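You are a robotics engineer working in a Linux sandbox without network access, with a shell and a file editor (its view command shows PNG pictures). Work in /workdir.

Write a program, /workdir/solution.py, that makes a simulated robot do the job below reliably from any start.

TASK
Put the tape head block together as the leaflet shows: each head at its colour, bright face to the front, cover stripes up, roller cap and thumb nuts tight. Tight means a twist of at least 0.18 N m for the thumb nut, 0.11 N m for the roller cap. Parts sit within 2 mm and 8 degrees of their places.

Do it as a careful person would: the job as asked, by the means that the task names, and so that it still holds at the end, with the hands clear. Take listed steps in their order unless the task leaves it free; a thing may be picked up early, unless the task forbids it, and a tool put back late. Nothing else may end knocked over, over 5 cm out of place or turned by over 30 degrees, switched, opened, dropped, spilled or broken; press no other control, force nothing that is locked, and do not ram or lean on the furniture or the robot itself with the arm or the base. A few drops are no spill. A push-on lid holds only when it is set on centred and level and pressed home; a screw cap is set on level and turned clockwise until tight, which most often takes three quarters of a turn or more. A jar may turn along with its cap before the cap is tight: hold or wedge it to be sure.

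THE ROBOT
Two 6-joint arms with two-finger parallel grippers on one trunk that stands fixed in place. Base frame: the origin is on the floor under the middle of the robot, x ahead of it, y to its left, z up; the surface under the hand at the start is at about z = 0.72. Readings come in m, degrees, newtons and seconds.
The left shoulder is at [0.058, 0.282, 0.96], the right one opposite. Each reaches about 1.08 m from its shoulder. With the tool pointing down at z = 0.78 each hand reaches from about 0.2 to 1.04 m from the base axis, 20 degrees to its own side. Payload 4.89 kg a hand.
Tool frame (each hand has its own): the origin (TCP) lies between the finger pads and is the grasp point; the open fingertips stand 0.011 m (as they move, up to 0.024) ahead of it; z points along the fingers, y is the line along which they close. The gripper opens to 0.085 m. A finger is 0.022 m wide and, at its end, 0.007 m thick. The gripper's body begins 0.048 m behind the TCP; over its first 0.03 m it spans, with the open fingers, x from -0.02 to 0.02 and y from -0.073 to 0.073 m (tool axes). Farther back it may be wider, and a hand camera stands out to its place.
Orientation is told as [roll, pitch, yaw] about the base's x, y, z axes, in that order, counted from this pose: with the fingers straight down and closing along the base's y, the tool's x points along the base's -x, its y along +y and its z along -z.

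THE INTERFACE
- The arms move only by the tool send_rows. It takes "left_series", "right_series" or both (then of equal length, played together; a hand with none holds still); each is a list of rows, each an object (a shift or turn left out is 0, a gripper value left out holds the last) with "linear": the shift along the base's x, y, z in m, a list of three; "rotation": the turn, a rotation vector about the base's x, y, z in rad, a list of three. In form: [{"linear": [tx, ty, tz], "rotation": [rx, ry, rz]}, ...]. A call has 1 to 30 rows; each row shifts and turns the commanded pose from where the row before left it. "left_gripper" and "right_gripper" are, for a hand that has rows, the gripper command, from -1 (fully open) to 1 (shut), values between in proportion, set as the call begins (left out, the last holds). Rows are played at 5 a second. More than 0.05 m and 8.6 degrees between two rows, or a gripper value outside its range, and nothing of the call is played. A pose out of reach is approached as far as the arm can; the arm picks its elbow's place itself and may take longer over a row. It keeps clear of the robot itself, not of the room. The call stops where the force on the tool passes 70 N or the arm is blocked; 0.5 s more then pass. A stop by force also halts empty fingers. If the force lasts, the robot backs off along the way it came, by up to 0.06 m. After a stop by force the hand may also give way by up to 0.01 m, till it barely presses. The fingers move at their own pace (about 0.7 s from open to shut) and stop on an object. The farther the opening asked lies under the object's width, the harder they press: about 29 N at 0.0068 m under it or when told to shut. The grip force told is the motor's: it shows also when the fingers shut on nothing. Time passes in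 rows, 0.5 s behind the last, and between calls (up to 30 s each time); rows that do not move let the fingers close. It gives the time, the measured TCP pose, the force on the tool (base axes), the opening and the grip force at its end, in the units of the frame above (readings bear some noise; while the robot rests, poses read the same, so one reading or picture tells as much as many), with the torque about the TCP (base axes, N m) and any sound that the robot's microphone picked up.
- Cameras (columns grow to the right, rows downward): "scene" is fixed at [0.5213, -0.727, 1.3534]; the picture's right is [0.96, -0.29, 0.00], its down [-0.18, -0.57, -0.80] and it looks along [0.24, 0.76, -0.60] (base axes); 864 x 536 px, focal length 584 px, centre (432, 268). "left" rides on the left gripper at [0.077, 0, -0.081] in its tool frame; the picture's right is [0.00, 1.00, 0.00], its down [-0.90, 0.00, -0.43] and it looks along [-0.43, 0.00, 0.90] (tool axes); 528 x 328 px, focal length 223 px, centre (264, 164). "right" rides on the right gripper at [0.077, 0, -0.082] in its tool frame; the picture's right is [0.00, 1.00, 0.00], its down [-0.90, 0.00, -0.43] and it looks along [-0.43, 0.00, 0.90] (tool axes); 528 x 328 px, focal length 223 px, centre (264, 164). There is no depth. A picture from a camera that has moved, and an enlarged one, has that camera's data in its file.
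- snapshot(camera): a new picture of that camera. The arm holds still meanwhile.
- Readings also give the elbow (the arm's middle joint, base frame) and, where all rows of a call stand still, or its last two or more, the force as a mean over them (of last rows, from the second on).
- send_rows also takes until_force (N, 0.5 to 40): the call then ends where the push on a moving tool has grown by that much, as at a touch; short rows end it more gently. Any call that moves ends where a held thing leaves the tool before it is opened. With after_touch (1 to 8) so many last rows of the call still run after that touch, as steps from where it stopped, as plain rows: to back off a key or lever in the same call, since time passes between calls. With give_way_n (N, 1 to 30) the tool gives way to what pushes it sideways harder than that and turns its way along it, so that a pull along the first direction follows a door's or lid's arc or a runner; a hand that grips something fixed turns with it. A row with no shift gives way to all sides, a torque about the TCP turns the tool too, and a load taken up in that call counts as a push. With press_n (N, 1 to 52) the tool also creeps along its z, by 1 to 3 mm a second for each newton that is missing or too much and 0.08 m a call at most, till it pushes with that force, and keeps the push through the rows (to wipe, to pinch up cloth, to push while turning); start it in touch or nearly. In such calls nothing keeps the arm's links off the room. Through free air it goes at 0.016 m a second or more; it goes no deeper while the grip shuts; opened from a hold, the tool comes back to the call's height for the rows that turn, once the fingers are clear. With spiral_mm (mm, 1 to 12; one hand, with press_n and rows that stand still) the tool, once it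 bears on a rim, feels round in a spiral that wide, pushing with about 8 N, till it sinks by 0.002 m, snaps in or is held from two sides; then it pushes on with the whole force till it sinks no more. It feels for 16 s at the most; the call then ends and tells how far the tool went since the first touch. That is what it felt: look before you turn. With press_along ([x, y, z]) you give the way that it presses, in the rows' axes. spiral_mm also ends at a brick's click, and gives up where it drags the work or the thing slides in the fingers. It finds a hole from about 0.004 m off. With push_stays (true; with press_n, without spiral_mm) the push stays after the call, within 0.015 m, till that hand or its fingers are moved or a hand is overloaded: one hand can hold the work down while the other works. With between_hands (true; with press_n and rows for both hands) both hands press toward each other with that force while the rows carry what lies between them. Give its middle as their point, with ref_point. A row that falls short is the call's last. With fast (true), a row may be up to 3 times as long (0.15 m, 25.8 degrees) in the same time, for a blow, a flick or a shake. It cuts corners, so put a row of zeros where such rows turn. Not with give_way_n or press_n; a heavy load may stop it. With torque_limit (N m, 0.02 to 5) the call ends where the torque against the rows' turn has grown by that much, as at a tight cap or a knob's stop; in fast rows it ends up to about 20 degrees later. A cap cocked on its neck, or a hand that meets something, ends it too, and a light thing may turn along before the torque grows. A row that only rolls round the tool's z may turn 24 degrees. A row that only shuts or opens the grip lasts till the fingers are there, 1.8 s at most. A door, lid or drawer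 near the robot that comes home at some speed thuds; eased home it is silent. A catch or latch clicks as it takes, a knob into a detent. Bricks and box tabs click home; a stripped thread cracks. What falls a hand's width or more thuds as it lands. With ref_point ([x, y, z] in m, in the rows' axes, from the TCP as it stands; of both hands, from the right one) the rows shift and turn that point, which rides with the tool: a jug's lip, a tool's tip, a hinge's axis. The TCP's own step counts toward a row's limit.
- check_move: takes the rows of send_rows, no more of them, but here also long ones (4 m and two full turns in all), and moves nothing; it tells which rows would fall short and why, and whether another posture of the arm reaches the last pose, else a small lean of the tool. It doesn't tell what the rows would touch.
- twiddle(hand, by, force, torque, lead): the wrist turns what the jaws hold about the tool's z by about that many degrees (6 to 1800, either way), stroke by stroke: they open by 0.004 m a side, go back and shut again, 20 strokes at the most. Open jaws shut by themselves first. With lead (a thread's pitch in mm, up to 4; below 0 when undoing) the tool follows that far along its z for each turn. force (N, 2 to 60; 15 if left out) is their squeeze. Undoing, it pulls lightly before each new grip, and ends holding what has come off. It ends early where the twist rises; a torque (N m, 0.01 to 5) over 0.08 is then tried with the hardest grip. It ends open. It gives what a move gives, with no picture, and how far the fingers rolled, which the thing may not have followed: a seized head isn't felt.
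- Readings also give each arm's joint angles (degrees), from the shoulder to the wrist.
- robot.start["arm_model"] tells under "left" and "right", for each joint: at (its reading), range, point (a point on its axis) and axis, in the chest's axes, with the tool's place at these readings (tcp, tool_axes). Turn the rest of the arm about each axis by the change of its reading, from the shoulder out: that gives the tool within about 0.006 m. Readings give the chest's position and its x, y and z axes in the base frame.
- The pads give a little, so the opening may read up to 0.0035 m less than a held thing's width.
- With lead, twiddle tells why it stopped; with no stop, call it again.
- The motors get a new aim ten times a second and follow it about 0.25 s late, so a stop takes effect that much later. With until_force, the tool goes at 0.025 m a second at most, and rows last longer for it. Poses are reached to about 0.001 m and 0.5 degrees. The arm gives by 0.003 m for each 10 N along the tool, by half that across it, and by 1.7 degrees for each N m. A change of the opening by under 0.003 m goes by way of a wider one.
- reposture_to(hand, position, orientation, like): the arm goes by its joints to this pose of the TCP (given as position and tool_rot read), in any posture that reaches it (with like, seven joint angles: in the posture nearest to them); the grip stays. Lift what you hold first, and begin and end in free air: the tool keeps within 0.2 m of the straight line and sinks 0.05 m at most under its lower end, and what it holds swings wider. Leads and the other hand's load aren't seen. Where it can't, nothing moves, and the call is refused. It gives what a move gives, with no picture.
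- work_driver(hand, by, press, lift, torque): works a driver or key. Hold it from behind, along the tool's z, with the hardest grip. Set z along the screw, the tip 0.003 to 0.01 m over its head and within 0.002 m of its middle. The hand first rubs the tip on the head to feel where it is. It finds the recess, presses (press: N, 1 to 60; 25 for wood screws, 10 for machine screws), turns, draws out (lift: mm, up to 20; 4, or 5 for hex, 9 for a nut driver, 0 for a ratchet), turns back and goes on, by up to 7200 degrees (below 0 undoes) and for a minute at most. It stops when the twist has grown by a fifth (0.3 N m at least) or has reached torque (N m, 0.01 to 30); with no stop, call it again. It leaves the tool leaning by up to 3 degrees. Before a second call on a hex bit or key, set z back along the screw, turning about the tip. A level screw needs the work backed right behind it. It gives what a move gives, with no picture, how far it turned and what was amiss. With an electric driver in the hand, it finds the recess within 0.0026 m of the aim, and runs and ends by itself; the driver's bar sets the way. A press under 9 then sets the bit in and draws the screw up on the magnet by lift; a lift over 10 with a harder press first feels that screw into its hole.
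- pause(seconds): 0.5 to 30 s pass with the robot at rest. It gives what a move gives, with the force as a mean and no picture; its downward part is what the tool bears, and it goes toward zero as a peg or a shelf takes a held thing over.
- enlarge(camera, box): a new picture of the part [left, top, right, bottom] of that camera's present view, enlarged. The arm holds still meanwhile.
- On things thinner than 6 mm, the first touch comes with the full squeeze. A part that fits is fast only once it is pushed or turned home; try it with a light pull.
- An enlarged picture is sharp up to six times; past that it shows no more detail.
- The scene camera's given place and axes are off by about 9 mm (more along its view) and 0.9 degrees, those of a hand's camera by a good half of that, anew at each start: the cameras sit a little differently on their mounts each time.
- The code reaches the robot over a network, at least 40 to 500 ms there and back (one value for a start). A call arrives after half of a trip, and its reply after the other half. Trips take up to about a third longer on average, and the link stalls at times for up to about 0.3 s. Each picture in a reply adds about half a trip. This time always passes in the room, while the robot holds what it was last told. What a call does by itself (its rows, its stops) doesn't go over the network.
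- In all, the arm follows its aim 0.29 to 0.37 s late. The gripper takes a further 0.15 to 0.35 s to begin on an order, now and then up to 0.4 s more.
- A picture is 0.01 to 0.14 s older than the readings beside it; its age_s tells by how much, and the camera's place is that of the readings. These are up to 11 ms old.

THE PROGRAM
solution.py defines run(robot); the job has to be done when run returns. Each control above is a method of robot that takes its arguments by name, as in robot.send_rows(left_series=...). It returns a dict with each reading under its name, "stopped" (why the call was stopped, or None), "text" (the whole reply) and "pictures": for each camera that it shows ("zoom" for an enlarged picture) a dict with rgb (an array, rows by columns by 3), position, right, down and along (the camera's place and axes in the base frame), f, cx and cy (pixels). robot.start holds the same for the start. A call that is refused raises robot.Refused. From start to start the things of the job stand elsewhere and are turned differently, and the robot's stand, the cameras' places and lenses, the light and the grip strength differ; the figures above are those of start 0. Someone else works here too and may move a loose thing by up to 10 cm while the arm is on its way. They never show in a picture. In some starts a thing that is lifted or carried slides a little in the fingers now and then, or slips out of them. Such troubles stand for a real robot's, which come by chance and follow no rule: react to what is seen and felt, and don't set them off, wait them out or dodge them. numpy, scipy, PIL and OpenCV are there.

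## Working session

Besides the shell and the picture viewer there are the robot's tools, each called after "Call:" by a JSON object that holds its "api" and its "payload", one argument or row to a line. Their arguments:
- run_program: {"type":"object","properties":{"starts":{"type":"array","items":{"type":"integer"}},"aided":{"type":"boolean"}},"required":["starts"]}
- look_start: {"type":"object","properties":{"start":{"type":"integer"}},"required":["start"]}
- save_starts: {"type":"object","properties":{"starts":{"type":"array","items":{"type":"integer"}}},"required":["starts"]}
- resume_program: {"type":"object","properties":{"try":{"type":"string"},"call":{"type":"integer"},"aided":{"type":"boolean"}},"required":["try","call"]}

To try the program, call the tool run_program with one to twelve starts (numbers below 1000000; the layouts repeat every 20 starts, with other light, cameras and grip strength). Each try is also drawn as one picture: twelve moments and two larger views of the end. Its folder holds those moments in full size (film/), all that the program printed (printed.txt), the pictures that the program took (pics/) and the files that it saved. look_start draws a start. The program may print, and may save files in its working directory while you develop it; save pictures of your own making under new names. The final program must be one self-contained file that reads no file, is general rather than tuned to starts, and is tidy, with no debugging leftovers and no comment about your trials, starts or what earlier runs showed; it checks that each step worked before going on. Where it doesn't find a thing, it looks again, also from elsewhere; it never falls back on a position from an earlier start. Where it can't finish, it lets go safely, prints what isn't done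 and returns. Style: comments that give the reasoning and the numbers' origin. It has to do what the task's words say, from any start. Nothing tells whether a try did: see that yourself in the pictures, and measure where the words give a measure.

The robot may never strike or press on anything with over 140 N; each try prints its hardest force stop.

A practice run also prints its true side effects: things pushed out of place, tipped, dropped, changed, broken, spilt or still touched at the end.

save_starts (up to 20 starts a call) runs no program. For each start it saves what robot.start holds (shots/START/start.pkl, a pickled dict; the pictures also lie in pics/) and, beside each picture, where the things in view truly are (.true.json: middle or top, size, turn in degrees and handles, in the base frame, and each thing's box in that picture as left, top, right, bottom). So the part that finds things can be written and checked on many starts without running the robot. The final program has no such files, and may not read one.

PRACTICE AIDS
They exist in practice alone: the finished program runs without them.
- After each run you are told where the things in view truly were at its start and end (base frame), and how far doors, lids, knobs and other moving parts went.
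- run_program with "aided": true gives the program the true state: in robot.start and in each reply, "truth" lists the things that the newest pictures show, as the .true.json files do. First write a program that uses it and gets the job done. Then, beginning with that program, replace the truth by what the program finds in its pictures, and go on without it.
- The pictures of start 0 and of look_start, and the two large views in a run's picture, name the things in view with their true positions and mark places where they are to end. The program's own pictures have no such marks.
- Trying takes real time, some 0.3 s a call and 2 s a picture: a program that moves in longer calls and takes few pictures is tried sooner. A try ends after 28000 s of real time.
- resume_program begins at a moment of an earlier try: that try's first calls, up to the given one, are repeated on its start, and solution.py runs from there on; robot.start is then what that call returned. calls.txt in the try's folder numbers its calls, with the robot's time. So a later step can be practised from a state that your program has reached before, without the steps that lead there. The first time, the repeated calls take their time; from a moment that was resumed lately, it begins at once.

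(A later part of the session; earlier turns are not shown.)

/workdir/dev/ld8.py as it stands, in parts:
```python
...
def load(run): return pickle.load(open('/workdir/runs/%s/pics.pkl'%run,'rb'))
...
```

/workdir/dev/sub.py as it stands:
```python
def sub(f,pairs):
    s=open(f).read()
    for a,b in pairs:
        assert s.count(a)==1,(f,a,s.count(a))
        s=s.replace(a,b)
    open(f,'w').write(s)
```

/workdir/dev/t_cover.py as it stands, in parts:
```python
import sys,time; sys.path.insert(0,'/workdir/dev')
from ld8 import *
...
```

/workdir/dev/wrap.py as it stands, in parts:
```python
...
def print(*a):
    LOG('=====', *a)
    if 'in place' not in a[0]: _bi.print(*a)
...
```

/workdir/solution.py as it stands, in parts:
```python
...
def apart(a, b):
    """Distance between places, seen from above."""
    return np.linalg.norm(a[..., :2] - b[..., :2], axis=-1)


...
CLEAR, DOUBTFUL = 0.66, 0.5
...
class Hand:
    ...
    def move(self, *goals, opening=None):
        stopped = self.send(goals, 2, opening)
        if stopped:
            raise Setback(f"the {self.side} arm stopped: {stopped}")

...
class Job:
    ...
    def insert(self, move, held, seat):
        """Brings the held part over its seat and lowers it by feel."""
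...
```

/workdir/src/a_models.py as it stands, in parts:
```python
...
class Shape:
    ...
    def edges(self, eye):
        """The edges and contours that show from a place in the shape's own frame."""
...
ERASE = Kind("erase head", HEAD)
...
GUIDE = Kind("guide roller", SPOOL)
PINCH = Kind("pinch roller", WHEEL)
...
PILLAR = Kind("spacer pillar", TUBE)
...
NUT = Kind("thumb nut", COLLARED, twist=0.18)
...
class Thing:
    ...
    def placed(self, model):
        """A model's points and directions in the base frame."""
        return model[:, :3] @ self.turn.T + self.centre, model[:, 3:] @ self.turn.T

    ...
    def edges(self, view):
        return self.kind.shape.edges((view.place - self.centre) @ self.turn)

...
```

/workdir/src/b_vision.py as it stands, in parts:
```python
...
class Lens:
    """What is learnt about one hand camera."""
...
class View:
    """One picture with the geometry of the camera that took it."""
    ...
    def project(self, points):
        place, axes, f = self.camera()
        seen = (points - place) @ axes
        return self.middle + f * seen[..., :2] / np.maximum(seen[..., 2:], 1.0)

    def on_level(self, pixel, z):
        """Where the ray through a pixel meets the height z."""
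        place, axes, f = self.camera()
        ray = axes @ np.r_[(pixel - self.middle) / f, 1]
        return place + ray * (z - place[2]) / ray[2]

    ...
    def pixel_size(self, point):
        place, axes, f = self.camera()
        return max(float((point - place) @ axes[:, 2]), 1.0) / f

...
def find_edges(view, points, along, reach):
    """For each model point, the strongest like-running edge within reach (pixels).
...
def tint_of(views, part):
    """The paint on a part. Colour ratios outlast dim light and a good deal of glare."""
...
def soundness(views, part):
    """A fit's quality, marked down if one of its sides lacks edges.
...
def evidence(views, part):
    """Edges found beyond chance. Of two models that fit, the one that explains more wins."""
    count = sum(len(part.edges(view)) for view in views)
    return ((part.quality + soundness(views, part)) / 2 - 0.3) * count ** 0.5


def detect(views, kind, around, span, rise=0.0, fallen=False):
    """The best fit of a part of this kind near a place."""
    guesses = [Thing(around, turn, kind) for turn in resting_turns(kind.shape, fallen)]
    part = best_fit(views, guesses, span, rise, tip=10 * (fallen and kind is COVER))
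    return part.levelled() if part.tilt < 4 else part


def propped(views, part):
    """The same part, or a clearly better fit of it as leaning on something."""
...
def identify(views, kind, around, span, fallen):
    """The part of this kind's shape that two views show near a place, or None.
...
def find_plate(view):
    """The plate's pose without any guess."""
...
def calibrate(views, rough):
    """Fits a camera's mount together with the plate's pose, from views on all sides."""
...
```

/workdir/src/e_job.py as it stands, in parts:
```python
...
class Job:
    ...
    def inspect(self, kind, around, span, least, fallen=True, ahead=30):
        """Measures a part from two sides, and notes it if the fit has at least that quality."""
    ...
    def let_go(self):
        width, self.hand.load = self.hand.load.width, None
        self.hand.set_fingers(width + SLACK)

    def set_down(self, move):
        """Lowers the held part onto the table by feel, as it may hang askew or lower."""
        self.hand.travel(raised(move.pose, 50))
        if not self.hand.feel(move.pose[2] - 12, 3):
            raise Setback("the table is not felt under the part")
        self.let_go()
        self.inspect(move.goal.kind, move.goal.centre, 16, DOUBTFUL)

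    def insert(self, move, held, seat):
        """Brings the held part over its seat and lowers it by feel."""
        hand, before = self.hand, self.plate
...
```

```bash
cd /workdir && cat > dev/t_810.py <<'E'
import sys,json,pickle,os,cv2,numpy as np
sys.path.insert(0,'/workdir')
from solution import *
np.set_printoptions(suppress=True, precision=2, linewidth=200)
def pic(run,n,cam='zoom'):
    p=json.load(open(f'/workdir/runs/{run}/pics/{n:03d}_{cam}.json')); p['rgb']=cv2.imread(f'/workdir/runs/{run}/pics/{n:03d}_{cam}.png')[:,:,::-1]; return p
if __name__=='__main__':
    for n in (4,5,8,10,13,15,18,22,24,27,29,32,34,37,40,44,45): 
        p=pic('032_start810',n); print(n,p['position'],p['along'],p['f'])
    print({k:v for k,v in pic('032_start810',0,'right').items() if k!='rgb'})
E
python3 dev/t_810.py
```

```text
4 [0.6229, 0.0021, 1.1119] [0.4314, -0.001, -0.9022] 356.6
5 [0.6229, 0.0021, 1.1119] [0.4313, -0.001, -0.9022] 356.6
8 [0.7411, 0.1201, 1.0003] [0.2685, -0.0039, -0.9633] 356.6
10 [0.6404, 0.1194, 0.9058] [0.6735, -0.0014, -0.7391] 356.6
13 [0.6821, 0.0478, 0.9305] [0.0347, 0.4301, -0.9021] 356.6
15 [0.6924, 0.2274, 0.9308] [0.4269, -0.0013, -0.9043] 356.6
18 [0.6822, 0.1873, 0.9303] [0.041, -0.4291, -0.9023] 356.6
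22 [0.6234, 0.0015, 1.1123] [0.4311, -0.0008, -0.9023] 356.6
24 [0.6235, 0.0015, 1.1123] [0.4311, -0.0009, -0.9023] 356.6
27 [0.6846, 0.085, 0.9904] [0.3894, -0.0017, -0.9211] 356.6
29 [0.6365, 0.1127, 0.9061] [0.676, 0.0014, -0.7369] 356.6
32 [0.6786, 0.0417, 0.9323] [0.039, 0.4289, -0.9025] 356.6
34 [0.6875, 0.0017, 0.9318] [0.4329, 0.0032, -0.9015] 356.6
37 [0.6782, 0.182, 0.9317] [0.0414, -0.4311, -0.9013] 356.6
40 [0.4844, 0.0005, 1.1132] [0.4317, -0.0048, -0.902] 222.9
44 [0.6746, -0.2894, 1.1127] [0.4318, -0.005, -0.902] 821.4
45 [0.6746, -0.2894, 1.1127] [0.4318, -0.005, -0.902] 822.9
{'position': [0.5938, -0.2215, 1.0607], 'right': [0.0005, 1.0, -0.0002], 'down': [0.9024, -0.0004, 0.4309], 'along': [0.4309, -0.0003, -0.9024], 'f': 222.9, 'cx': 264.0, 'cy': 164.0, 'age_s': 0.117}
```

```bash
cd /workdir && cat > dev/t_810b.py <<'E'
import sys; sys.path.insert(0,'/workdir/dev')
from t_810 import *
run='032_start810'
lens=Lens(np.zeros(3))
rough=find_plate(View(pic(run,22),lens))
plate=calibrate([View(pic(run,n),lens) for n in (24,27,29,32,34,37)],rough)
print(plate.centre,plate.yaw,plate.quality,lens.error,lens.white)
pickle.dump((lens.error,lens.white,plate.centre,plate.turn),open('/tmp/l810.pkl','wb'))
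V=[View(pic(run,n),lens) for n in (537,539)]
around=V[0].on_level(np.array([257,155.]),734); print(around,V[1].on_level(np.array([231,158.]),734)); around[2]=727
T=lambda t:'%s %s tilt %.0f q%.2f s%.2f e%.2f'%(t.kind.name,t.centre,t.tilt,t.quality,soundness(V,t),evidence(V,t))
part=detect(V,NUT,around,16,16,True); print(T(part),repr(tint_of(V,part)))
print('propped',T(propped(V,part)))
for k in (ERASE,GUIDE,PINCH,PILLAR): print(T(detect(V,k,part.centre,6,6,True)))
r=identify(V,NUT,around,16,True); print(r and T(r))
out=[]
for v,n in zip(V,(537,539)):
    a=cv2.resize(np.ascontiguousarray(pic(run,n)['rgb'][:,:,::-1]),None,fx=5,fy=5,interpolation=cv2.INTER_CUBIC)
    pts,al=part.placed(part.edges(v)); f=find_edges(v,pts,al,max(0.4/v.pixel_size(part.centre),0.9))[2]
    for (x,y),ok in zip((v.project(pts)+.5)*5,f): cv2.circle(a,(int(x),int(y)),3,(0,255,0) if ok else (0,0,255),-1)
    x,y=((v.project(part.centre)+.5)*5).astype(int); out.append(a[y-350:y+350,x-350:x+350])
cv2.imwrite('/tmp/b.png',np.hstack(out))
E
python3 dev/t_810b.py
```

```text
[751.9   78.04 748.  ] -19.835862767413566 0.9666666666666667 [ 2.17  0.63  7.9   0.14  0.51  0.34 -0.17] [1.17 0.99 0.84]
[549.76   0.27 734.  ] [549.2    0.16 734.  ]
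thumb nut [549.62   0.13 727.3 ] tilt 0 q0.91 s0.91 e7.51 ''
propped thumb nut [549.62   0.13 727.3 ] tilt 0 q0.91 s0.91 e7.51
erase head [549.64   0.08 721.48] tilt 180 q0.56 s0.56 e3.29
guide roller [549.69   0.24 724.25] tilt 0 q0.64 s0.64 e5.23
pinch roller [547.57  -3.35 728.66] tilt 90 q0.45 s0.34 e1.11
spacer pillar [555.02   0.25 718.04] tilt 90 q0.40 s0.32 e0.69
thumb nut [549.62   0.13 727.3 ] tilt 0 q0.91 s0.91 e7.51
```

View /tmp/b.png

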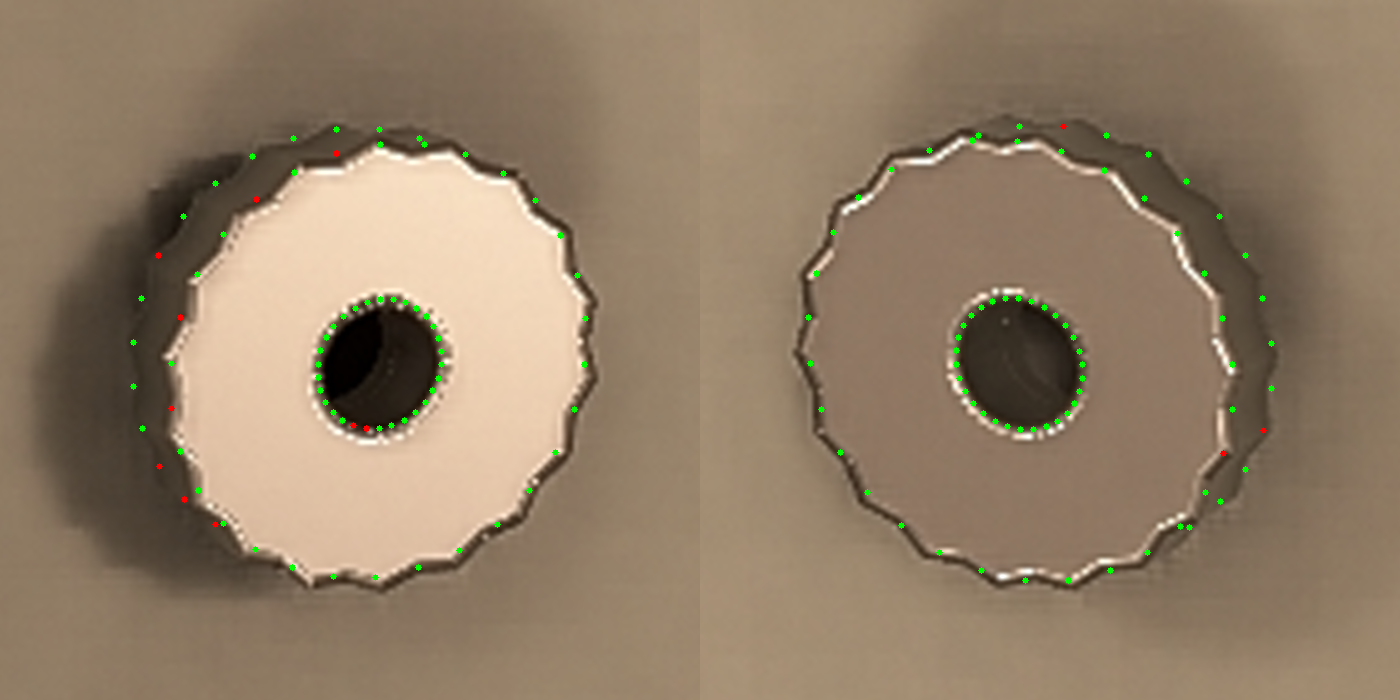

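```bash
cd /workdir && cat > /tmp/q.py <<'E'
import sys,glob; sys.path.insert(0,'/workdir/dev')
from t_810 import *
run='032_start810'
ns=sorted(int(os.path.basename(f).split('_')[0]) for f in glob.glob(f'/workdir/runs/{run}/pics/*_zoom.json'))
ref=np.array(pic(run,537)['position'])
same=[n for n in ns if np.linalg.norm(np.array(json.load(open(f'/workdir/runs/{run}/pics/{n:03d}_zoom.json'))['position'])-ref)<0.004]
print(same)
i=ns.index(same[0]); ims=[]
for n in ns[i:i+3]:
    im=pic(run,n)['rgb'][:,:,::-1].copy(); im=cv2.resize(im,(528,328)); cv2.putText(im,str(n),(5,20),0,0.6,(0,255,255),2); ims.append(im)
cv2.imwrite('/tmp/b.png',np.hstack(ims))
E
python3 /tmp/q.py; cat dev/sub.py; cat dev/lint.py
```

```text
[340, 537, 873]
def sub(f,pairs):
    s=open(f).read()
    for a,b in pairs:
        assert s.count(a)==1,(f,a,s.count(a))
        s=s.replace(a,b)
    open(f,'w').write(s)
import ast,sys,re,collections
s=open('/workdir/solution.py').read()
for i,l in enumerate(s.split('\n'),1):
    if len(l)>100: print('long',i,len(l),l.strip()[:60])
t=ast.parse(s)
loads=collections.Counter(n.id for n in ast.walk(t) if isinstance(n,ast.Name) and isinstance(n.ctx,ast.Load))
loads.update(n.attr for n in ast.walk(t) if isinstance(n,ast.Attribute) and isinstance(n.ctx,ast.Load))
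for n in ast.walk(t):
    if isinstance(n,(ast.FunctionDef,ast.ClassDef)) and not loads[n.name] and not n.name.startswith('__'): print('unused def',n.name)
    if isinstance(n,ast.Attribute) and isinstance(n.ctx,ast.Store) and not loads[n.attr]: print('unused attr',n.attr)
    if isinstance(n,ast.alias) and not loads[n.asname or n.name]: print('unused import',n.name)
    if isinstance(n,ast.Name) and isinstance(n.ctx,ast.Store) and not loads[n.id] and n.id!='_': print('unused name',n.id,n.lineno)
    if isinstance(n,ast.FunctionDef):
        l={m.id for m in ast.walk(n) if isinstance(m,ast.Name) and isinstance(m.ctx,ast.Load)}
        for a in [a.arg for a in n.args.args]+[m.id for m in ast.walk(n) if isinstance(m,ast.Name) and isinstance(m.ctx,ast.Store)]:
            if a not in l and a not in('_','self'): print('unused local',n.name,a)
```

View /tmp/b.png

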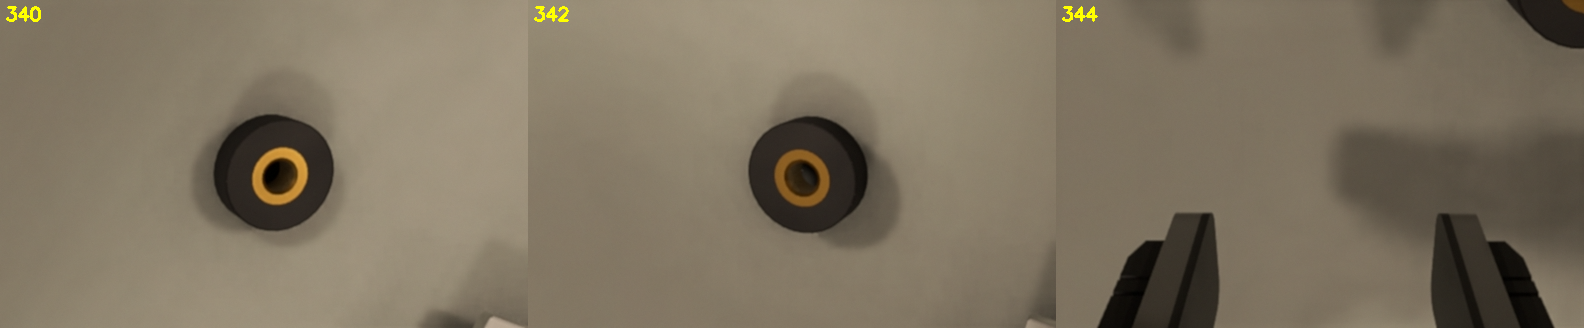

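```bash
cd /workdir && python3 - <<'E'
import sys; sys.path.insert(0,'dev')
from sub import sub
sub('src/e_job.py',[('''        self.let_go()
        self.inspect(move.goal.kind, move.goal.centre, 16, DOUBTFUL)
''','''        self.let_go()
        # A part stands here now, even if the hand has found this spot empty before.
        self.vain = [fit for fit in self.vain if apart(fit.centre, move.goal.centre) > 20]
        self.inspect(move.goal.kind, move.goal.centre, 16, DOUBTFUL)
''')])
E
cat src/*.py > solution.py && cp solution.py dev/final_v3.py && diff dev/final_v2.py solution.py; python3 dev/lint.py; python3 -c "import solution"
```

```text
1304a1305,1306
>         # A part stands here now, even if the hand has found this spot empty before.
>         self.vain = [fit for fit in self.vain if apart(fit.centre, move.goal.centre) > 20]
unused def run
```

Call:
{"api": "run_program", "payload": {
  "starts": [810,920,921,922,925,926,927,930,932,935,937,938]
}}

```text
start 810: the program ran to its end; ended at 2028 s after 741 calls; force stops 0; side effects: none; picture: runs/033_start810/film.png
truly, at the start (base frame, m): head plate middle [0.752, 0.078, 0.758], turned -20.0 degrees; erase head middle [0.809, 0.288, 0.743], turned -97.0 degrees; record head middle [0.827, 0.427, 0.743], turned -97.0 degrees; playback head middle [0.818, 0.358, 0.743], turned -97.0 degrees; guide roller middle [0.747, 0.417, 0.741], turned -70.0 degrees; spacer pillar middle [0.944, -0.032, 0.736], turned 73.0 degrees; guide roller middle [0.744, 0.372, 0.741], turned -97.0 degrees; spacer pillar middle [0.639, -0.195, 0.736], turned -164.0 degrees; pinch roller middle [0.733, 0.283, 0.739], turned -128.0 degrees; head cover middle [0.835, -0.256, 0.744], turned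 -101.0 degrees; thumb nut middle [0.731, -0.194, 0.737], turned -101.0 degrees; thumb nut middle [0.717, -0.263, 0.737], turned -101.0 degrees; roller cap middle [0.761, -0.312, 0.737], turned -101.0 degrees; head parts board middle [0.78, -0.245, 0.731], turned -101.0 degrees; head parts board middle [0.778, 0.363, 0.725], turned -97.0 degrees; yellow jack plug middle [0.908, 0.389, 0.727], turned 180.0 degrees
truly, at the end (base frame, m): head plate middle [0.751, 0.078, 0.758], turned -20.0 degrees; erase head middle [0.714, 0.11, 0.761], turned -20.0 degrees; record head middle [0.757, 0.095, 0.761], turned -20.0 degrees; playback head middle [0.801, 0.08, 0.761], turned -20.0 degrees; guide roller middle [0.865, 0.014, 0.762], turned -91.0 degrees; spacer pillar middle [0.675, 0.125, 0.764], turned 84.0 degrees; guide roller middle [0.623, 0.101, 0.762], turned -157.0 degrees; spacer pillar middle [0.841, 0.065, 0.764], turned -135.0 degrees; pinch roller middle [0.791, 0.018, 0.76], turned -84.0 degrees; head cover middle [0.757, 0.095, 0.782], turned 160.0 degrees; thumb nut middle [0.675, 0.125, 0.792], turned -116.0 degrees; thumb nut middle [0.84, 0.065, 0.792], turned -110.0 degrees; roller cap middle [0.791, 0.018, 0.777], turned -80.0 degrees; head parts board middle [0.778, 0.363, 0.725], turned -97.0 degrees
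erase head: in place
record head: in place
playback head: the part has slipped out of the fingers
playback head: the part has shifted in the fingers
playback head: the part has slipped out of the fingers
playback head: the left arm stopped: stopped in row 1 (left hand): the held thing left the tool; the commanded pose is now the measured one
playback head: the part has shifted in the fingers
playback head: in place
guide roller: in place
guide roller: in place
pinch roller: in place
roller cap: in place and tight
spacer pillar: in place
spacer pillar: in place
head cover: in place
thumb nut: in place and tight
thumb nut: in place and tight
The tape head block is complete.

start 920: the program ran to its end; ended at 1092 s after 401 calls; force stops 0; side effects: none; picture: runs/033_start920/film.png
truly, at the start (base frame, m): head plate middle [0.742, 0.045, 0.758], turned 13.0 degrees; erase head middle [0.802, 0.275, 0.743], turned -93.0 degrees; record head middle [0.81, 0.415, 0.743], turned -93.0 degrees; playback head middle [0.806, 0.345, 0.743], turned -93.0 degrees; guide roller middle [0.735, 0.419, 0.741], turned -93.0 degrees; spacer pillar middle [0.765, -0.118, 0.736], turned 37.0 degrees; guide roller middle [0.731, 0.354, 0.741], turned -93.0 degrees; spacer pillar middle [0.933, -0.148, 0.736], turned -91.0 degrees; pinch roller middle [0.727, 0.281, 0.739], turned -93.0 degrees; head cover middle [0.833, -0.296, 0.744], turned -105.0 degrees; thumb nut middle [0.721, -0.206, 0.737], turned 135.0 degrees; thumb nut middle [0.716, -0.296, 0.737], turned -105.0 degrees; roller cap middle [0.756, -0.348, 0.737], turned -105.0 degrees; head parts board middle [0.779, -0.282, 0.731], turned -105.0 degrees; head parts board middle [0.766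, 0.347, 0.725], turned -93.0 degrees
truly, at the end (base frame, m): head plate middle [0.742, 0.045, 0.758], turned 13.0 degrees; erase head middle [0.693, 0.051, 0.761], turned 13.0 degrees; record head middle [0.738, 0.061, 0.761], turned 14.0 degrees; playback head middle [0.783, 0.072, 0.761], turned 13.0 degrees; guide roller middle [0.871, 0.052, 0.762], turned -125.0 degrees; spacer pillar middle [0.652, 0.042, 0.764], turned 51.0 degrees; guide roller middle [0.622, -0.006, 0.762], turned -103.0 degrees; spacer pillar middle [0.824, 0.082, 0.764], turned -70.0 degrees; pinch roller middle [0.809, 0.016, 0.76], turned -153.0 degrees; head cover middle [0.739, 0.062, 0.782], turned -167.0 degrees; thumb nut middle [0.652, 0.042, 0.792], turned 146.0 degrees; roller cap middle [0.808, 0.016, 0.777], turned -105.0 degrees; head parts board middle [0.766, 0.347, 0.725], turned -93.0 degrees
erase head: in place
record head: in place
playback head: in place
guide roller: in place
guide roller: in place
pinch roller: in place
roller cap: in place and tight
spacer pillar: in place
spacer pillar: in place
head cover: in place
thumb nut: in place and tight
thumb nut: in place and tight
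The tape head block is complete.

start 921: the program ran to its end; ended at 1274 s after 419 calls; force stops 0; side effects: none; picture: runs/033_start921/film.png
truly, at the start (base frame, m): head plate middle [0.715, 0.004, 0.758], turned -92.0 degrees; erase head middle [0.714, 0.21, 0.743], turned -4.0 degrees; record head middle [0.716, 0.349, 0.743], turned -64.0 degrees; playback head middle [0.722, 0.298, 0.743], turned -95.0 degrees; guide roller middle [0.653, 0.374, 0.741], turned -95.0 degrees; spacer pillar middle [0.58, -0.119, 0.736], turned -72.0 degrees; guide roller middle [0.648, 0.309, 0.741], turned -95.0 degrees; spacer pillar middle [0.79, -0.301, 0.736], turned 140.0 degrees; pinch roller middle [0.639, 0.223, 0.739], turned 31.0 degrees; head cover middle [0.723, -0.333, 0.744], turned -90.0 degrees; thumb nut middle [0.593, -0.309, 0.737], turned -26.0 degrees; thumb nut middle [0.609, -0.363, 0.737], turned -90.0 degrees; roller cap middle [0.662, -0.383, 0.737], turned 28.0 degrees; head parts board middle [0.682, 0.301, 0.725], turned -95.0 degrees; yellow jack plug middle [0.808, 0.339, 0.727], turned 180.0 degrees; head parts board middle [0.667, -0.333, 0.731], turned -90.0 degrees
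truly, at the end (base frame, m): head plate middle [0.714, 0.003, 0.758], turned -92.0 degrees; erase head middle [0.734, 0.048, 0.761], turned -92.0 degrees; record head middle [0.733, 0.002, 0.761], turned -92.0 degrees; playback head middle [0.732, -0.043, 0.761], turned -92.0 degrees; guide roller middle [0.689, -0.124, 0.762], turned -124.0 degrees; spacer pillar middle [0.735, 0.091, 0.764], turned -57.0 degrees; guide roller middle [0.696, 0.132, 0.762], turned -110.0 degrees; spacer pillar middle [0.73, -0.085, 0.764], turned 154.0 degrees; pinch roller middle [0.669, -0.053, 0.76], turned 2.0 degrees; head cover middle [0.732, 0.002, 0.782], turned 88.0 degrees; thumb nut middle [0.735, 0.091, 0.792], turned -21.0 degrees; thumb nut middle [0.73, -0.085, 0.792], turned -85.0 degrees; roller cap middle [0.67, -0.053, 0.777], turned 63.0 degrees; head parts board middle [0.667, -0.333, 0.731], turned -90.0 degrees; head parts board middle [0.682, 0.301, 0.725], turned -95.0 degrees; yellow session lead middle [0.825, 0.475, 0.723]
erase head: in place
record head: in place
playback head: in place
guide roller: in place
guide roller: in place
pinch roller: in place
roller cap: in place and tight
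spacer pillar: in place
spacer pillar: in place
head cover: the part stays 3 mm above its seat
head cover: in place
thumb nut: in place and tight
thumb nut: in place and tight
The tape head block is complete.

start 922: the program ran to its end; ended at 1168 s after 435 calls; force stops 0; side effects: none; picture: runs/033_start922/film.png
truly, at the start (base frame, m): head plate middle [0.689, 0.131, 0.758], turned -90.0 degrees; erase head middle [0.804, 0.395, 0.743], turned 100.0 degrees; record head middle [0.821, 0.523, 0.743], turned -91.0 degrees; playback head middle [0.82, 0.453, 0.743], turned -91.0 degrees; guide roller middle [0.745, 0.524, 0.741], turned -91.0 degrees; spacer pillar middle [0.78, -0.313, 0.736], turned -116.0 degrees; guide roller middle [0.745, 0.459, 0.741], turned -91.0 degrees; spacer pillar middle [0.916, -0.056, 0.736], turned -55.0 degrees; pinch roller middle [0.744, 0.386, 0.739], turned -91.0 degrees; head cover middle [0.827, -0.166, 0.744], turned -92.0 degrees; thumb nut middle [0.696, -0.128, 0.737], turned -128.0 degrees; thumb nut middle [0.697, -0.208, 0.737], turned 74.0 degrees; roller cap middle [0.764, -0.233, 0.737], turned -92.0 degrees; head parts board middle [0.771, -0.164, 0.731], turned -92.0 degrees; head parts board middle [0.78, 0.453, 0.725], turned -91.0 degrees
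truly, at the end (base frame, m): head plate middle [0.689, 0.131, 0.758], turned -90.0 degrees; erase head middle [0.707, 0.177, 0.761], turned -90.0 degrees; playback head middle [0.707, 0.085, 0.761], turned -90.0 degrees; guide roller middle [0.668, 0.003, 0.762], turned -120.0 degrees; spacer pillar middle [0.707, 0.043, 0.764], turned -85.0 degrees; guide roller middle [0.667, 0.259, 0.762], turned -106.0 degrees; spacer pillar middle [0.708, 0.219, 0.764], turned -41.0 degrees; pinch roller middle [0.647, 0.073, 0.76], turned -120.0 degrees; head cover middle [0.708, 0.131, 0.782], turned -90.0 degrees; thumb nut middle [0.707, 0.219, 0.792], turned -98.0 degrees; thumb nut middle [0.707, 0.043, 0.792], turned 61.0 degrees; roller cap middle [0.646, 0.073, 0.777], turned -55.0 degrees; head parts board middle [0.78, 0.453, 0.725], turned -91.0 degrees
erase head: in place
record head: in place
playback head: in place
guide roller: in place
guide roller: in place
pinch roller: in place
roller cap: in place and tight
spacer pillar: in place
spacer pillar: in place
head cover: in place
thumb nut: the fingers closed to 0 mm instead of 26
thumb nut: in place and tight
thumb nut: in place and tight
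The tape head block is complete.

start 925: the program ran to its end; ended at 1216 s after 458 calls; force stops 0; side effects: none; picture: runs/033_start925/film.png
truly, at the start (base frame, m): head plate middle [0.766, -0.112, 0.758], turned 11.0 degrees; erase head middle [0.91, 0.164, 0.743], turned -96.0 degrees; record head middle [0.91, 0.306, 0.743], turned 85.0 degrees; playback head middle [0.909, 0.246, 0.743], turned 176.0 degrees; guide roller middle [0.864, 0.323, 0.741], turned -161.0 degrees; spacer pillar middle [1.008, -0.413, 0.736], turned -147.0 degrees; guide roller middle [0.843, 0.246, 0.741], turned -96.0 degrees; spacer pillar middle [0.841, -0.503, 0.728], turned -3.0 degrees; pinch roller middle [0.836, 0.173, 0.739], turned -96.0 degrees; head cover middle [0.925, -0.363, 0.744], turned -90.0 degrees; thumb nut middle [0.811, -0.303, 0.737], turned 150.0 degrees; thumb nut middle [0.814, -0.409, 0.737], turned -94.0 degrees; roller cap middle [0.863, -0.432, 0.737], turned -90.0 degrees; head parts board middle [0.869, -0.362, 0.731], turned -90.0 degrees
truly, at the end (base frame, m): head plate middle [0.766, -0.112, 0.758], turned 11.0 degrees; erase head middle [0.718, -0.103, 0.761], turned 12.0 degrees; record head middle [0.763, -0.094, 0.761], turned 10.0 degrees; playback head middle [0.808, -0.086, 0.761], turned 12.0 degrees; guide roller middle [0.896, -0.11, 0.762], turned 170.0 degrees; spacer pillar middle [0.85, -0.078, 0.764], turned -128.0 degrees; guide roller middle [0.645, -0.157, 0.762], turned -96.0 degrees; spacer pillar middle [0.677, -0.111, 0.764], turned 140.0 degrees; pinch roller middle [0.831, -0.143, 0.76], turned -135.0 degrees; head cover middle [0.763, -0.095, 0.782], turned 10.0 degrees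; thumb nut middle [0.676, -0.11, 0.792], turned 133.0 degrees; thumb nut middle [0.849, -0.078, 0.792], turned -96.0 degrees; roller cap middle [0.831, -0.144, 0.777], turned -54.0 degrees
erase head: in place
record head: in place
playback head: in place
guide roller: in place
guide roller: in place
pinch roller: in place
roller cap: in place and tight
spacer pillar: in place
spacer pillar: in place
head cover: in place
thumb nut: in place and tight
thumb nut: in place and tight
The tape head block is complete.

start 926: the program ran to its end; ended at 1140 s after 390 calls; force stops 0; side effects: none; picture: runs/033_start926/film.png
truly, at the start (base frame, m): head plate middle [0.727, 0.041, 0.758], turned 173.0 degrees; erase head middle [0.754, 0.203, 0.743], turned -54.0 degrees; record head middle [0.755, 0.339, 0.743], turned -118.0 degrees; playback head middle [0.771, 0.287, 0.743], turned -94.0 degrees; guide roller middle [0.7, 0.362, 0.741], turned -94.0 degrees; spacer pillar middle [0.629, -0.1, 0.736], turned 61.0 degrees; guide roller middle [0.696, 0.297, 0.741], turned -94.0 degrees; spacer pillar middle [0.645, -0.431, 0.736], turned -60.0 degrees; pinch roller middle [0.691, 0.224, 0.739], turned -94.0 degrees; head cover middle [0.794, -0.31, 0.744], turned -90.0 degrees; thumb nut middle [0.661, -0.265, 0.737], turned 74.0 degrees; thumb nut middle [0.68, -0.34, 0.737], turned -90.0 degrees; roller cap middle [0.733, -0.38, 0.737], turned -90.0 degrees; head parts board middle [0.731, 0.29, 0.725], turned -94.0 degrees; head parts board middle [0.738, -0.31, 0.731], turned -90.0 degrees; yellow jack plug middle [0.858, 0.339, 0.727], turned 180.0 degrees
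truly, at the end (base frame, m): head plate middle [0.727, 0.04, 0.758], turned 173.0 degrees; erase head middle [0.77, 0.016, 0.761], turned 173.0 degrees; record head middle [0.724, 0.023, 0.761], turned 173.0 degrees; playback head middle [0.679, 0.028, 0.761], turned 173.0 degrees; guide roller middle [0.603, 0.078, 0.762], turned -109.0 degrees; spacer pillar middle [0.812, 0.012, 0.764], turned 61.0 degrees; guide roller middle [0.856, 0.046, 0.762], turned -109.0 degrees; spacer pillar middle [0.637, 0.033, 0.764], turned -15.0 degrees; pinch roller middle [0.675, 0.09, 0.76], turned -173.0 degrees; head cover middle [0.725, 0.023, 0.782], turned -7.0 degrees; thumb nut middle [0.812, 0.012, 0.792], turned 58.0 degrees; thumb nut middle [0.637, 0.033, 0.792], turned -90.0 degrees; roller cap middle [0.674, 0.09, 0.777], turned -86.0 degrees; head parts board middle [0.738, -0.31, 0.731], turned -90.0 degrees; head parts board middle [0.731, 0.29, 0.725], turned -94.0 degrees
erase head: in place
record head: in place
playback head: in place
guide roller: in place
guide roller: in place
pinch roller: in place
roller cap: in place and tight
spacer pillar: in place
spacer pillar: in place
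head cover: in place
thumb nut: in place and tight
thumb nut: in place and tight
The tape head block is complete.

start 927: the program ran to its end; ended at 1075 s after 393 calls; force stops 0; side effects: none; picture: runs/033_start927/film.png
truly, at the start (base frame, m): head plate middle [0.721, 0.076, 0.758], turned -177.0 degrees; erase head middle [0.785, 0.235, 0.743], turned -86.0 degrees; record head middle [0.775, 0.374, 0.743], turned -86.0 degrees; playback head middle [0.768, 0.306, 0.743], turned 142.0 degrees; guide roller middle [0.7, 0.369, 0.741], turned -86.0 degrees; spacer pillar middle [0.602, -0.063, 0.736], turned 60.0 degrees; guide roller middle [0.705, 0.304, 0.741], turned -86.0 degrees; spacer pillar middle [0.702, -0.24, 0.746], turned -99.0 degrees; pinch roller middle [0.71, 0.231, 0.739], turned -86.0 degrees; head cover middle [0.771, -0.326, 0.744], turned -91.0 degrees; thumb nut middle [0.658, -0.284, 0.737], turned -91.0 degrees; thumb nut middle [0.656, -0.354, 0.737], turned -91.0 degrees; roller cap middle [0.693, -0.393, 0.737], turned -94.0 degrees; head parts board middle [0.715, -0.325, 0.731], turned -91.0 degrees; head parts board middle [0.74, 0.302, 0.725], turned -86.0 degrees; teal band t-shirt middle [1.024, -0.41, 0.755], its own corners (two of the hem, then the upper outer ends) [[0.943, -0.406, 0.722], [1.019, -0.388, 0.721], [1.04, -0.509, 0.721], [0.963, -0.337, 0.723]], the middle of its top edge [1.115, -0.463, 0.722], 17% lying open
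truly, at the end (base frame, m): head plate middle [0.72, 0.076, 0.758], turned -177.0 degrees; erase head middle [0.768, 0.061, 0.761], turned -177.0 degrees; record head middle [0.721, 0.057, 0.761], turned -177.0 degrees; playback head middle [0.675, 0.056, 0.761], turned -177.0 degrees; guide roller middle [0.592, 0.091, 0.762], turned -116.0 degrees; spacer pillar middle [0.81, 0.064, 0.764], turned 75.0 degrees; guide roller middle [0.847, 0.105, 0.762], turned -85.0 degrees; spacer pillar middle [0.633, 0.053, 0.764], turned -70.0 degrees; pinch roller middle [0.66, 0.116, 0.76], turned -146.0 degrees; head cover middle [0.721, 0.058, 0.782], turned 3.0 degrees; thumb nut middle [0.809, 0.063, 0.792], turned -135.0 degrees; roller cap middle [0.66, 0.116, 0.777], turned -69.0 degrees; head parts board middle [0.715, -0.325, 0.731], turned -91.0 degrees; head parts board middle [0.74, 0.302, 0.725], turned -86.0 degrees
erase head: in place
record head: in place
playback head: in place
guide roller: in place
guide roller: in place
pinch roller: in place
roller cap: in place and tight
spacer pillar: in place
spacer pillar: in place
head cover: in place
thumb nut: in place and tight
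thumb nut: in place and tight
The tape head block is complete.

start 930: the program ran to its end; ended at 1150 s after 480 calls; force stops 0; side effects: none; picture: runs/033_start930/film.png
truly, at the start (base frame, m): head plate middle [0.752, 0.078, 0.758], turned -20.0 degrees; erase head middle [0.809, 0.288, 0.743], turned -97.0 degrees; record head middle [0.827, 0.427, 0.743], turned -97.0 degrees; playback head middle [0.818, 0.358, 0.743], turned -97.0 degrees; guide roller middle [0.747, 0.417, 0.741], turned -70.0 degrees; spacer pillar middle [0.944, -0.032, 0.736], turned 73.0 degrees; guide roller middle [0.744, 0.372, 0.741], turned -97.0 degrees; spacer pillar middle [0.639, -0.195, 0.736], turned -164.0 degrees; pinch roller middle [0.733, 0.283, 0.739], turned -128.0 degrees; head cover middle [0.835, -0.256, 0.744], turned -101.0 degrees; thumb nut middle [0.731, -0.194, 0.737], turned -101.0 degrees; thumb nut middle [0.717, -0.263, 0.737], turned -101.0 degrees; roller cap middle [0.761, -0.312, 0.737], turned -101.0 degrees; head parts board middle [0.78, -0.245, 0.731], turned -101.0 degrees
truly, at the end (base frame, m): head plate middle [0.752, 0.079, 0.758], turned -20.0 degrees; erase head middle [0.715, 0.111, 0.761], turned -20.0 degrees; playback head middle [0.801, 0.08, 0.761], turned -19.0 degrees; guide roller middle [0.864, 0.015, 0.762], turned -98.0 degrees; spacer pillar middle [0.674, 0.125, 0.764], turned 86.0 degrees; guide roller middle [0.624, 0.101, 0.762], turned -154.0 degrees; spacer pillar middle [0.84, 0.066, 0.764], turned -134.0 degrees; pinch roller middle [0.792, 0.019, 0.76], turned -83.0 degrees; head cover middle [0.757, 0.096, 0.782], turned 161.0 degrees; thumb nut middle [0.675, 0.125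, 0.792], turned -106.0 degrees; thumb nut middle [0.84, 0.066, 0.792], turned -77.0 degrees; roller cap middle [0.792, 0.019, 0.777], turned -102.0 degrees; head parts board middle [0.778, 0.363, 0.725], turned -97.0 degrees
erase head: in place
record head: in place
playback head: in place
guide roller: in place
guide roller: in place
pinch roller: in place
roller cap: in place and tight
spacer pillar: in place
spacer pillar: in place
head cover: in place
thumb nut: in place and tight
thumb nut: in place and tight
The tape head block is complete.

start 932: the program ran to its end; ended at 1076 s after 392 calls; force stops 0; side effects: none; picture: runs/033_start932/film.png
truly, at the start (base frame, m): head plate middle [0.732, 0.067, 0.758], turned -166.0 degrees; erase head middle [0.834, 0.262, 0.743], turned -88.0 degrees; record head middle [0.83, 0.402, 0.743], turned -88.0 degrees; playback head middle [0.832, 0.332, 0.743], turned -88.0 degrees; guide roller middle [0.755, 0.4, 0.741], turned -88.0 degrees; spacer pillar middle [0.933, -0.255, 0.736], turned 111.0 degrees; guide roller middle [0.756, 0.335, 0.741], turned -88.0 degrees; spacer pillar middle [0.652, -0.34, 0.736], turned 171.0 degrees; pinch roller middle [0.758, 0.262, 0.739], turned -88.0 degrees; head cover middle [0.827, -0.266, 0.744], turned -90.0 degrees; thumb nut middle [0.713, -0.226, 0.737], turned -90.0 degrees; thumb nut middle [0.713, -0.296, 0.737], turned -90.0 degrees; roller cap middle [0.767, -0.336, 0.737], turned -90.0 degrees; head parts board middle [0.771, -0.266, 0.731], turned -90.0 degrees; head parts board middle [0.792, 0.331, 0.725], turned -88.0 degrees
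truly, at the end (base frame, m): head plate middle [0.732, 0.067, 0.758], turned -166.0 degrees; erase head middle [0.781, 0.059, 0.761], turned -166.0 degrees; record head middle [0.736, 0.049, 0.761], turned -167.0 degrees; playback head middle [0.692, 0.039, 0.761], turned -166.0 degrees; guide roller middle [0.603, 0.059, 0.762], turned -118.0 degrees; spacer pillar middle [0.822, 0.07, 0.764], turned 140.0 degrees; guide roller middle [0.852, 0.118, 0.762], turned -88.0 degrees; spacer pillar middle [0.651, 0.028, 0.764], turned -154.0 degrees; pinch roller middle [0.666, 0.095, 0.76], turned -148.0 degrees; head cover middle [0.736, 0.049, 0.782], turned -167.0 degrees; thumb nut middle [0.822, 0.07, 0.792], turned -79.0 degrees; thumb nut middle [0.651, 0.029, 0.792], turned -84.0 degrees; roller cap middle [0.666, 0.095, 0.777], turned -51.0 degrees
erase head: in place
record head: in place
playback head: in place
guide roller: in place
guide roller: in place
pinch roller: in place
roller cap: in place and tight
spacer pillar: in place
spacer pillar: in place
head cover: in place
thumb nut: in place and tight
thumb nut: in place and tight
The tape head block is complete.

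start 935: the program ran to its end; ended at 1103 s after 416 calls; force stops 0; side effects: none; picture: runs/033_start935/film.png
truly, at the start (base frame, m): head plate middle [0.747, 0.058, 0.758], turned -170.0 degrees; erase head middle [0.768, 0.215, 0.743], turned -88.0 degrees; record head middle [0.767, 0.373, 0.743], turned -89.0 degrees; playback head middle [0.766, 0.285, 0.743], turned -88.0 degrees; guide roller middle [0.688, 0.351, 0.741], turned -88.0 degrees; spacer pillar middle [0.853, -0.287, 0.736], turned 127.0 degrees; guide roller middle [0.69, 0.287, 0.741], turned -88.0 degrees; spacer pillar middle [0.636, -0.089, 0.736], turned 4.0 degrees; pinch roller middle [0.693, 0.214, 0.739], turned -88.0 degrees; head cover middle [0.779, -0.316, 0.744], turned -99.0 degrees; thumb nut middle [0.672, -0.259, 0.737], turned -99.0 degrees; thumb nut middle [0.661, -0.329, 0.737], turned -99.0 degrees; roller cap middle [0.703, -0.358, 0.737], turned 121.0 degrees; head parts board middle [0.723, -0.308, 0.731], turned -99.0 degrees; head parts board middle [0.725, 0.283, 0.725], turned -88.0 degrees; yellow jack plug middle [0.858, 0.339, 0.727], turned 180.0 degrees
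truly, at the end (base frame, m): head plate middle [0.747, 0.058, 0.758], turned -170.0 degrees; erase head middle [0.796, 0.048, 0.761], turned -170.0 degrees; record head middle [0.75, 0.041, 0.761], turned -170.0 degrees; playback head middle [0.705, 0.032, 0.761], turned -170.0 degrees; guide roller middle [0.618, 0.057, 0.762], turned -103.0 degrees; spacer pillar middle [0.663, 0.025, 0.764], turned 161.0 degrees; guide roller middle [0.869, 0.102, 0.762], turned -77.0 degrees; spacer pillar middle [0.837, 0.055, 0.764], turned 19.0 degrees; pinch roller middle [0.683, 0.09, 0.76], turned -143.0 degrees; head cover middle [0.749, 0.04, 0.782], turned -170.0 degrees; thumb nut middle [0.837, 0.055, 0.792], turned -85.0 degrees; thumb nut middle [0.664, 0.025, 0.792], turned -132.0 degrees; roller cap middle [0.683, 0.09, 0.777], turned 126.0 degrees; head parts board middle [0.723, -0.308, 0.731], turned -99.0 degrees; head parts board middle [0.725, 0.283, 0.725], turned -88.0 degrees
erase head: in place
record head: in place
playback head: in place
guide roller: in place
guide roller: in place
pinch roller: in place
roller cap: in place and tight
spacer pillar: in place
spacer pillar: in place
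head cover: in place
thumb nut: in place and tight
thumb nut: in place and tight
The tape head block is complete.

start 937: the program ran to its end; ended at 1213 s after 455 calls; force stops 0; side effects: none; picture: runs/033_start937/film.png
truly, at the start (base frame, m): head plate middle [0.764, 0.041, 0.758], turned 76.0 degrees; erase head middle [0.695, 0.268, 0.743], turned -95.0 degrees; record head middle [0.706, 0.407, 0.743], turned -95.0 degrees; playback head middle [0.7, 0.337, 0.743], turned -95.0 degrees; guide roller middle [0.645, 0.393, 0.741], turned -62.0 degrees; spacer pillar middle [0.535, -0.301, 0.736], turned 42.0 degrees; guide roller middle [0.643, 0.347, 0.741], turned -78.0 degrees; spacer pillar middle [0.671, -0.408, 0.728], turned 3.0 degrees; pinch roller middle [0.62, 0.276, 0.739], turned -95.0 degrees; head cover middle [0.737, -0.257, 0.744], turned -85.0 degrees; thumb nut middle [0.62, -0.226, 0.737], turned -85.0 degrees; thumb nut middle [0.626, -0.296, 0.737], turned -85.0 degrees; roller cap middle [0.682, -0.332, 0.737], turned -85.0 degrees; head parts board middle [0.681, -0.262, 0.731], turned -85.0 degrees; head parts board middle [0.66, 0.341, 0.725], turned -95.0 degrees; yellow jack plug middle [0.808, 0.389, 0.727], turned 180.0 degrees
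truly, at the end (base frame, m): head plate middle [0.764, 0.042, 0.758], turned 76.0 degrees; erase head middle [0.736, 0.001, 0.761], turned 76.0 degrees; record head middle [0.745, 0.046, 0.761], turned 76.0 degrees; playback head middle [0.757, 0.091, 0.761], turned 75.0 degrees; guide roller middle [0.816, 0.16, 0.762], turned -93.0 degrees; spacer pillar middle [0.725, -0.039, 0.764], turned 59.0 degrees; guide roller middle [0.754, -0.088, 0.762], turned -106.0 degrees; pinch roller middle [0.82, 0.087, 0.76], turned -110.0 degrees; head cover middle [0.745, 0.045, 0.782], turned 76.0 degrees; thumb nut middle [0.725, -0.039, 0.792], turned -90.0 degrees; thumb nut middle [0.767, 0.131, 0.792], turned -74.0 degrees; roller cap middle [0.819, 0.087, 0.777], turned -49.0 degrees; head parts board middle [0.66, 0.341, 0.725], turned -95.0 degrees; head parts board middle [0.681, -0.262, 0.731], turned -85.0 degrees; yellow session lead middle [0.825, 0.525, 0.723]; yellow jack plug middle [0.808, 0.389, 0.727], turned 180.0 degrees
erase head: in place
record head: in place
playback head: in place
guide roller: in place
guide roller: in place
pinch roller: in place
roller cap: in place and tight
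spacer pillar: in place
spacer pillar: in place
head cover: in place
thumb nut: in place and tight
thumb nut: in place and tight
The tape head block is complete.

start 938: the program ran to its end; ended at 1355 s after 506 calls; force stops 0; side effects: none; picture: runs/033_start938/film.png
truly, at the start (base frame, m): head plate middle [0.756, 0.003, 0.758], turned -170.0 degrees; erase head middle [0.915, 0.164, 0.743], turned -98.0 degrees; record head middle [0.926, 0.315, 0.743], turned 108.0 degrees; playback head middle [0.924, 0.234, 0.743], turned -98.0 degrees; guide roller middle [0.881, 0.324, 0.741], turned -146.0 degrees; spacer pillar middle [1.004, -0.061, 0.736], turned 157.0 degrees; guide roller middle [0.85, 0.249, 0.741], turned -98.0 degrees; spacer pillar middle [0.995, -0.151, 0.736], turned -37.0 degrees; pinch roller middle [0.84, 0.177, 0.739], turned -98.0 degrees; head cover middle [0.938, -0.37, 0.744], turned -97.0 degrees; thumb nut middle [0.812, -0.328, 0.737], turned -107.0 degrees; thumb nut middle [0.821, -0.386, 0.737], turned -97.0 degrees; roller cap middle [0.869, -0.432, 0.737], turned -97.0 degrees; head parts board middle [0.884, 0.239, 0.725], turned -98.0 degrees; head parts board middle [0.882, -0.363, 0.731], turned -97.0 degrees
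truly, at the end (base frame, m): head plate middle [0.756, 0.003, 0.758], turned -170.0 degrees; erase head middle [0.805, -0.007, 0.761], turned -170.0 degrees; record head middle [0.759, -0.015, 0.761], turned -170.0 degrees; playback head middle [0.714, -0.023, 0.761], turned -169.0 degrees; guide roller middle [0.626, 0.002, 0.762], turned -159.0 degrees; spacer pillar middle [0.846, 0.001, 0.764], turned 154.0 degrees; guide roller middle [0.879, 0.047, 0.762], turned -102.0 degrees; spacer pillar middle [0.673, -0.03, 0.764], turned -32.0 degrees; pinch roller middle [0.691, 0.035, 0.76], turned -142.0 degrees; head cover middle [0.758, -0.014, 0.782], turned -170.0 degrees; thumb nut middle [0.846, 0.001, 0.792], turned -116.0 degrees; thumb nut middle [0.673, -0.03, 0.792], turned -103.0 degrees; roller cap middle [0.691, 0.035, 0.777], turned -36.0 degrees
erase head: the part has slipped out of the fingers
erase head: in place
record head: in place
playback head: the part has shifted in the fingers
playback head: in place
guide roller: in place
guide roller: the part is no longer where it was
guide roller: in place
pinch roller: in place
roller cap: in place and tight
spacer pillar: in place
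spacer pillar: the part has shifted in the fingers
spacer pillar: in place
head cover: in place
thumb nut: in place and tight
thumb nut: in place and tight
The tape head block is complete.
```

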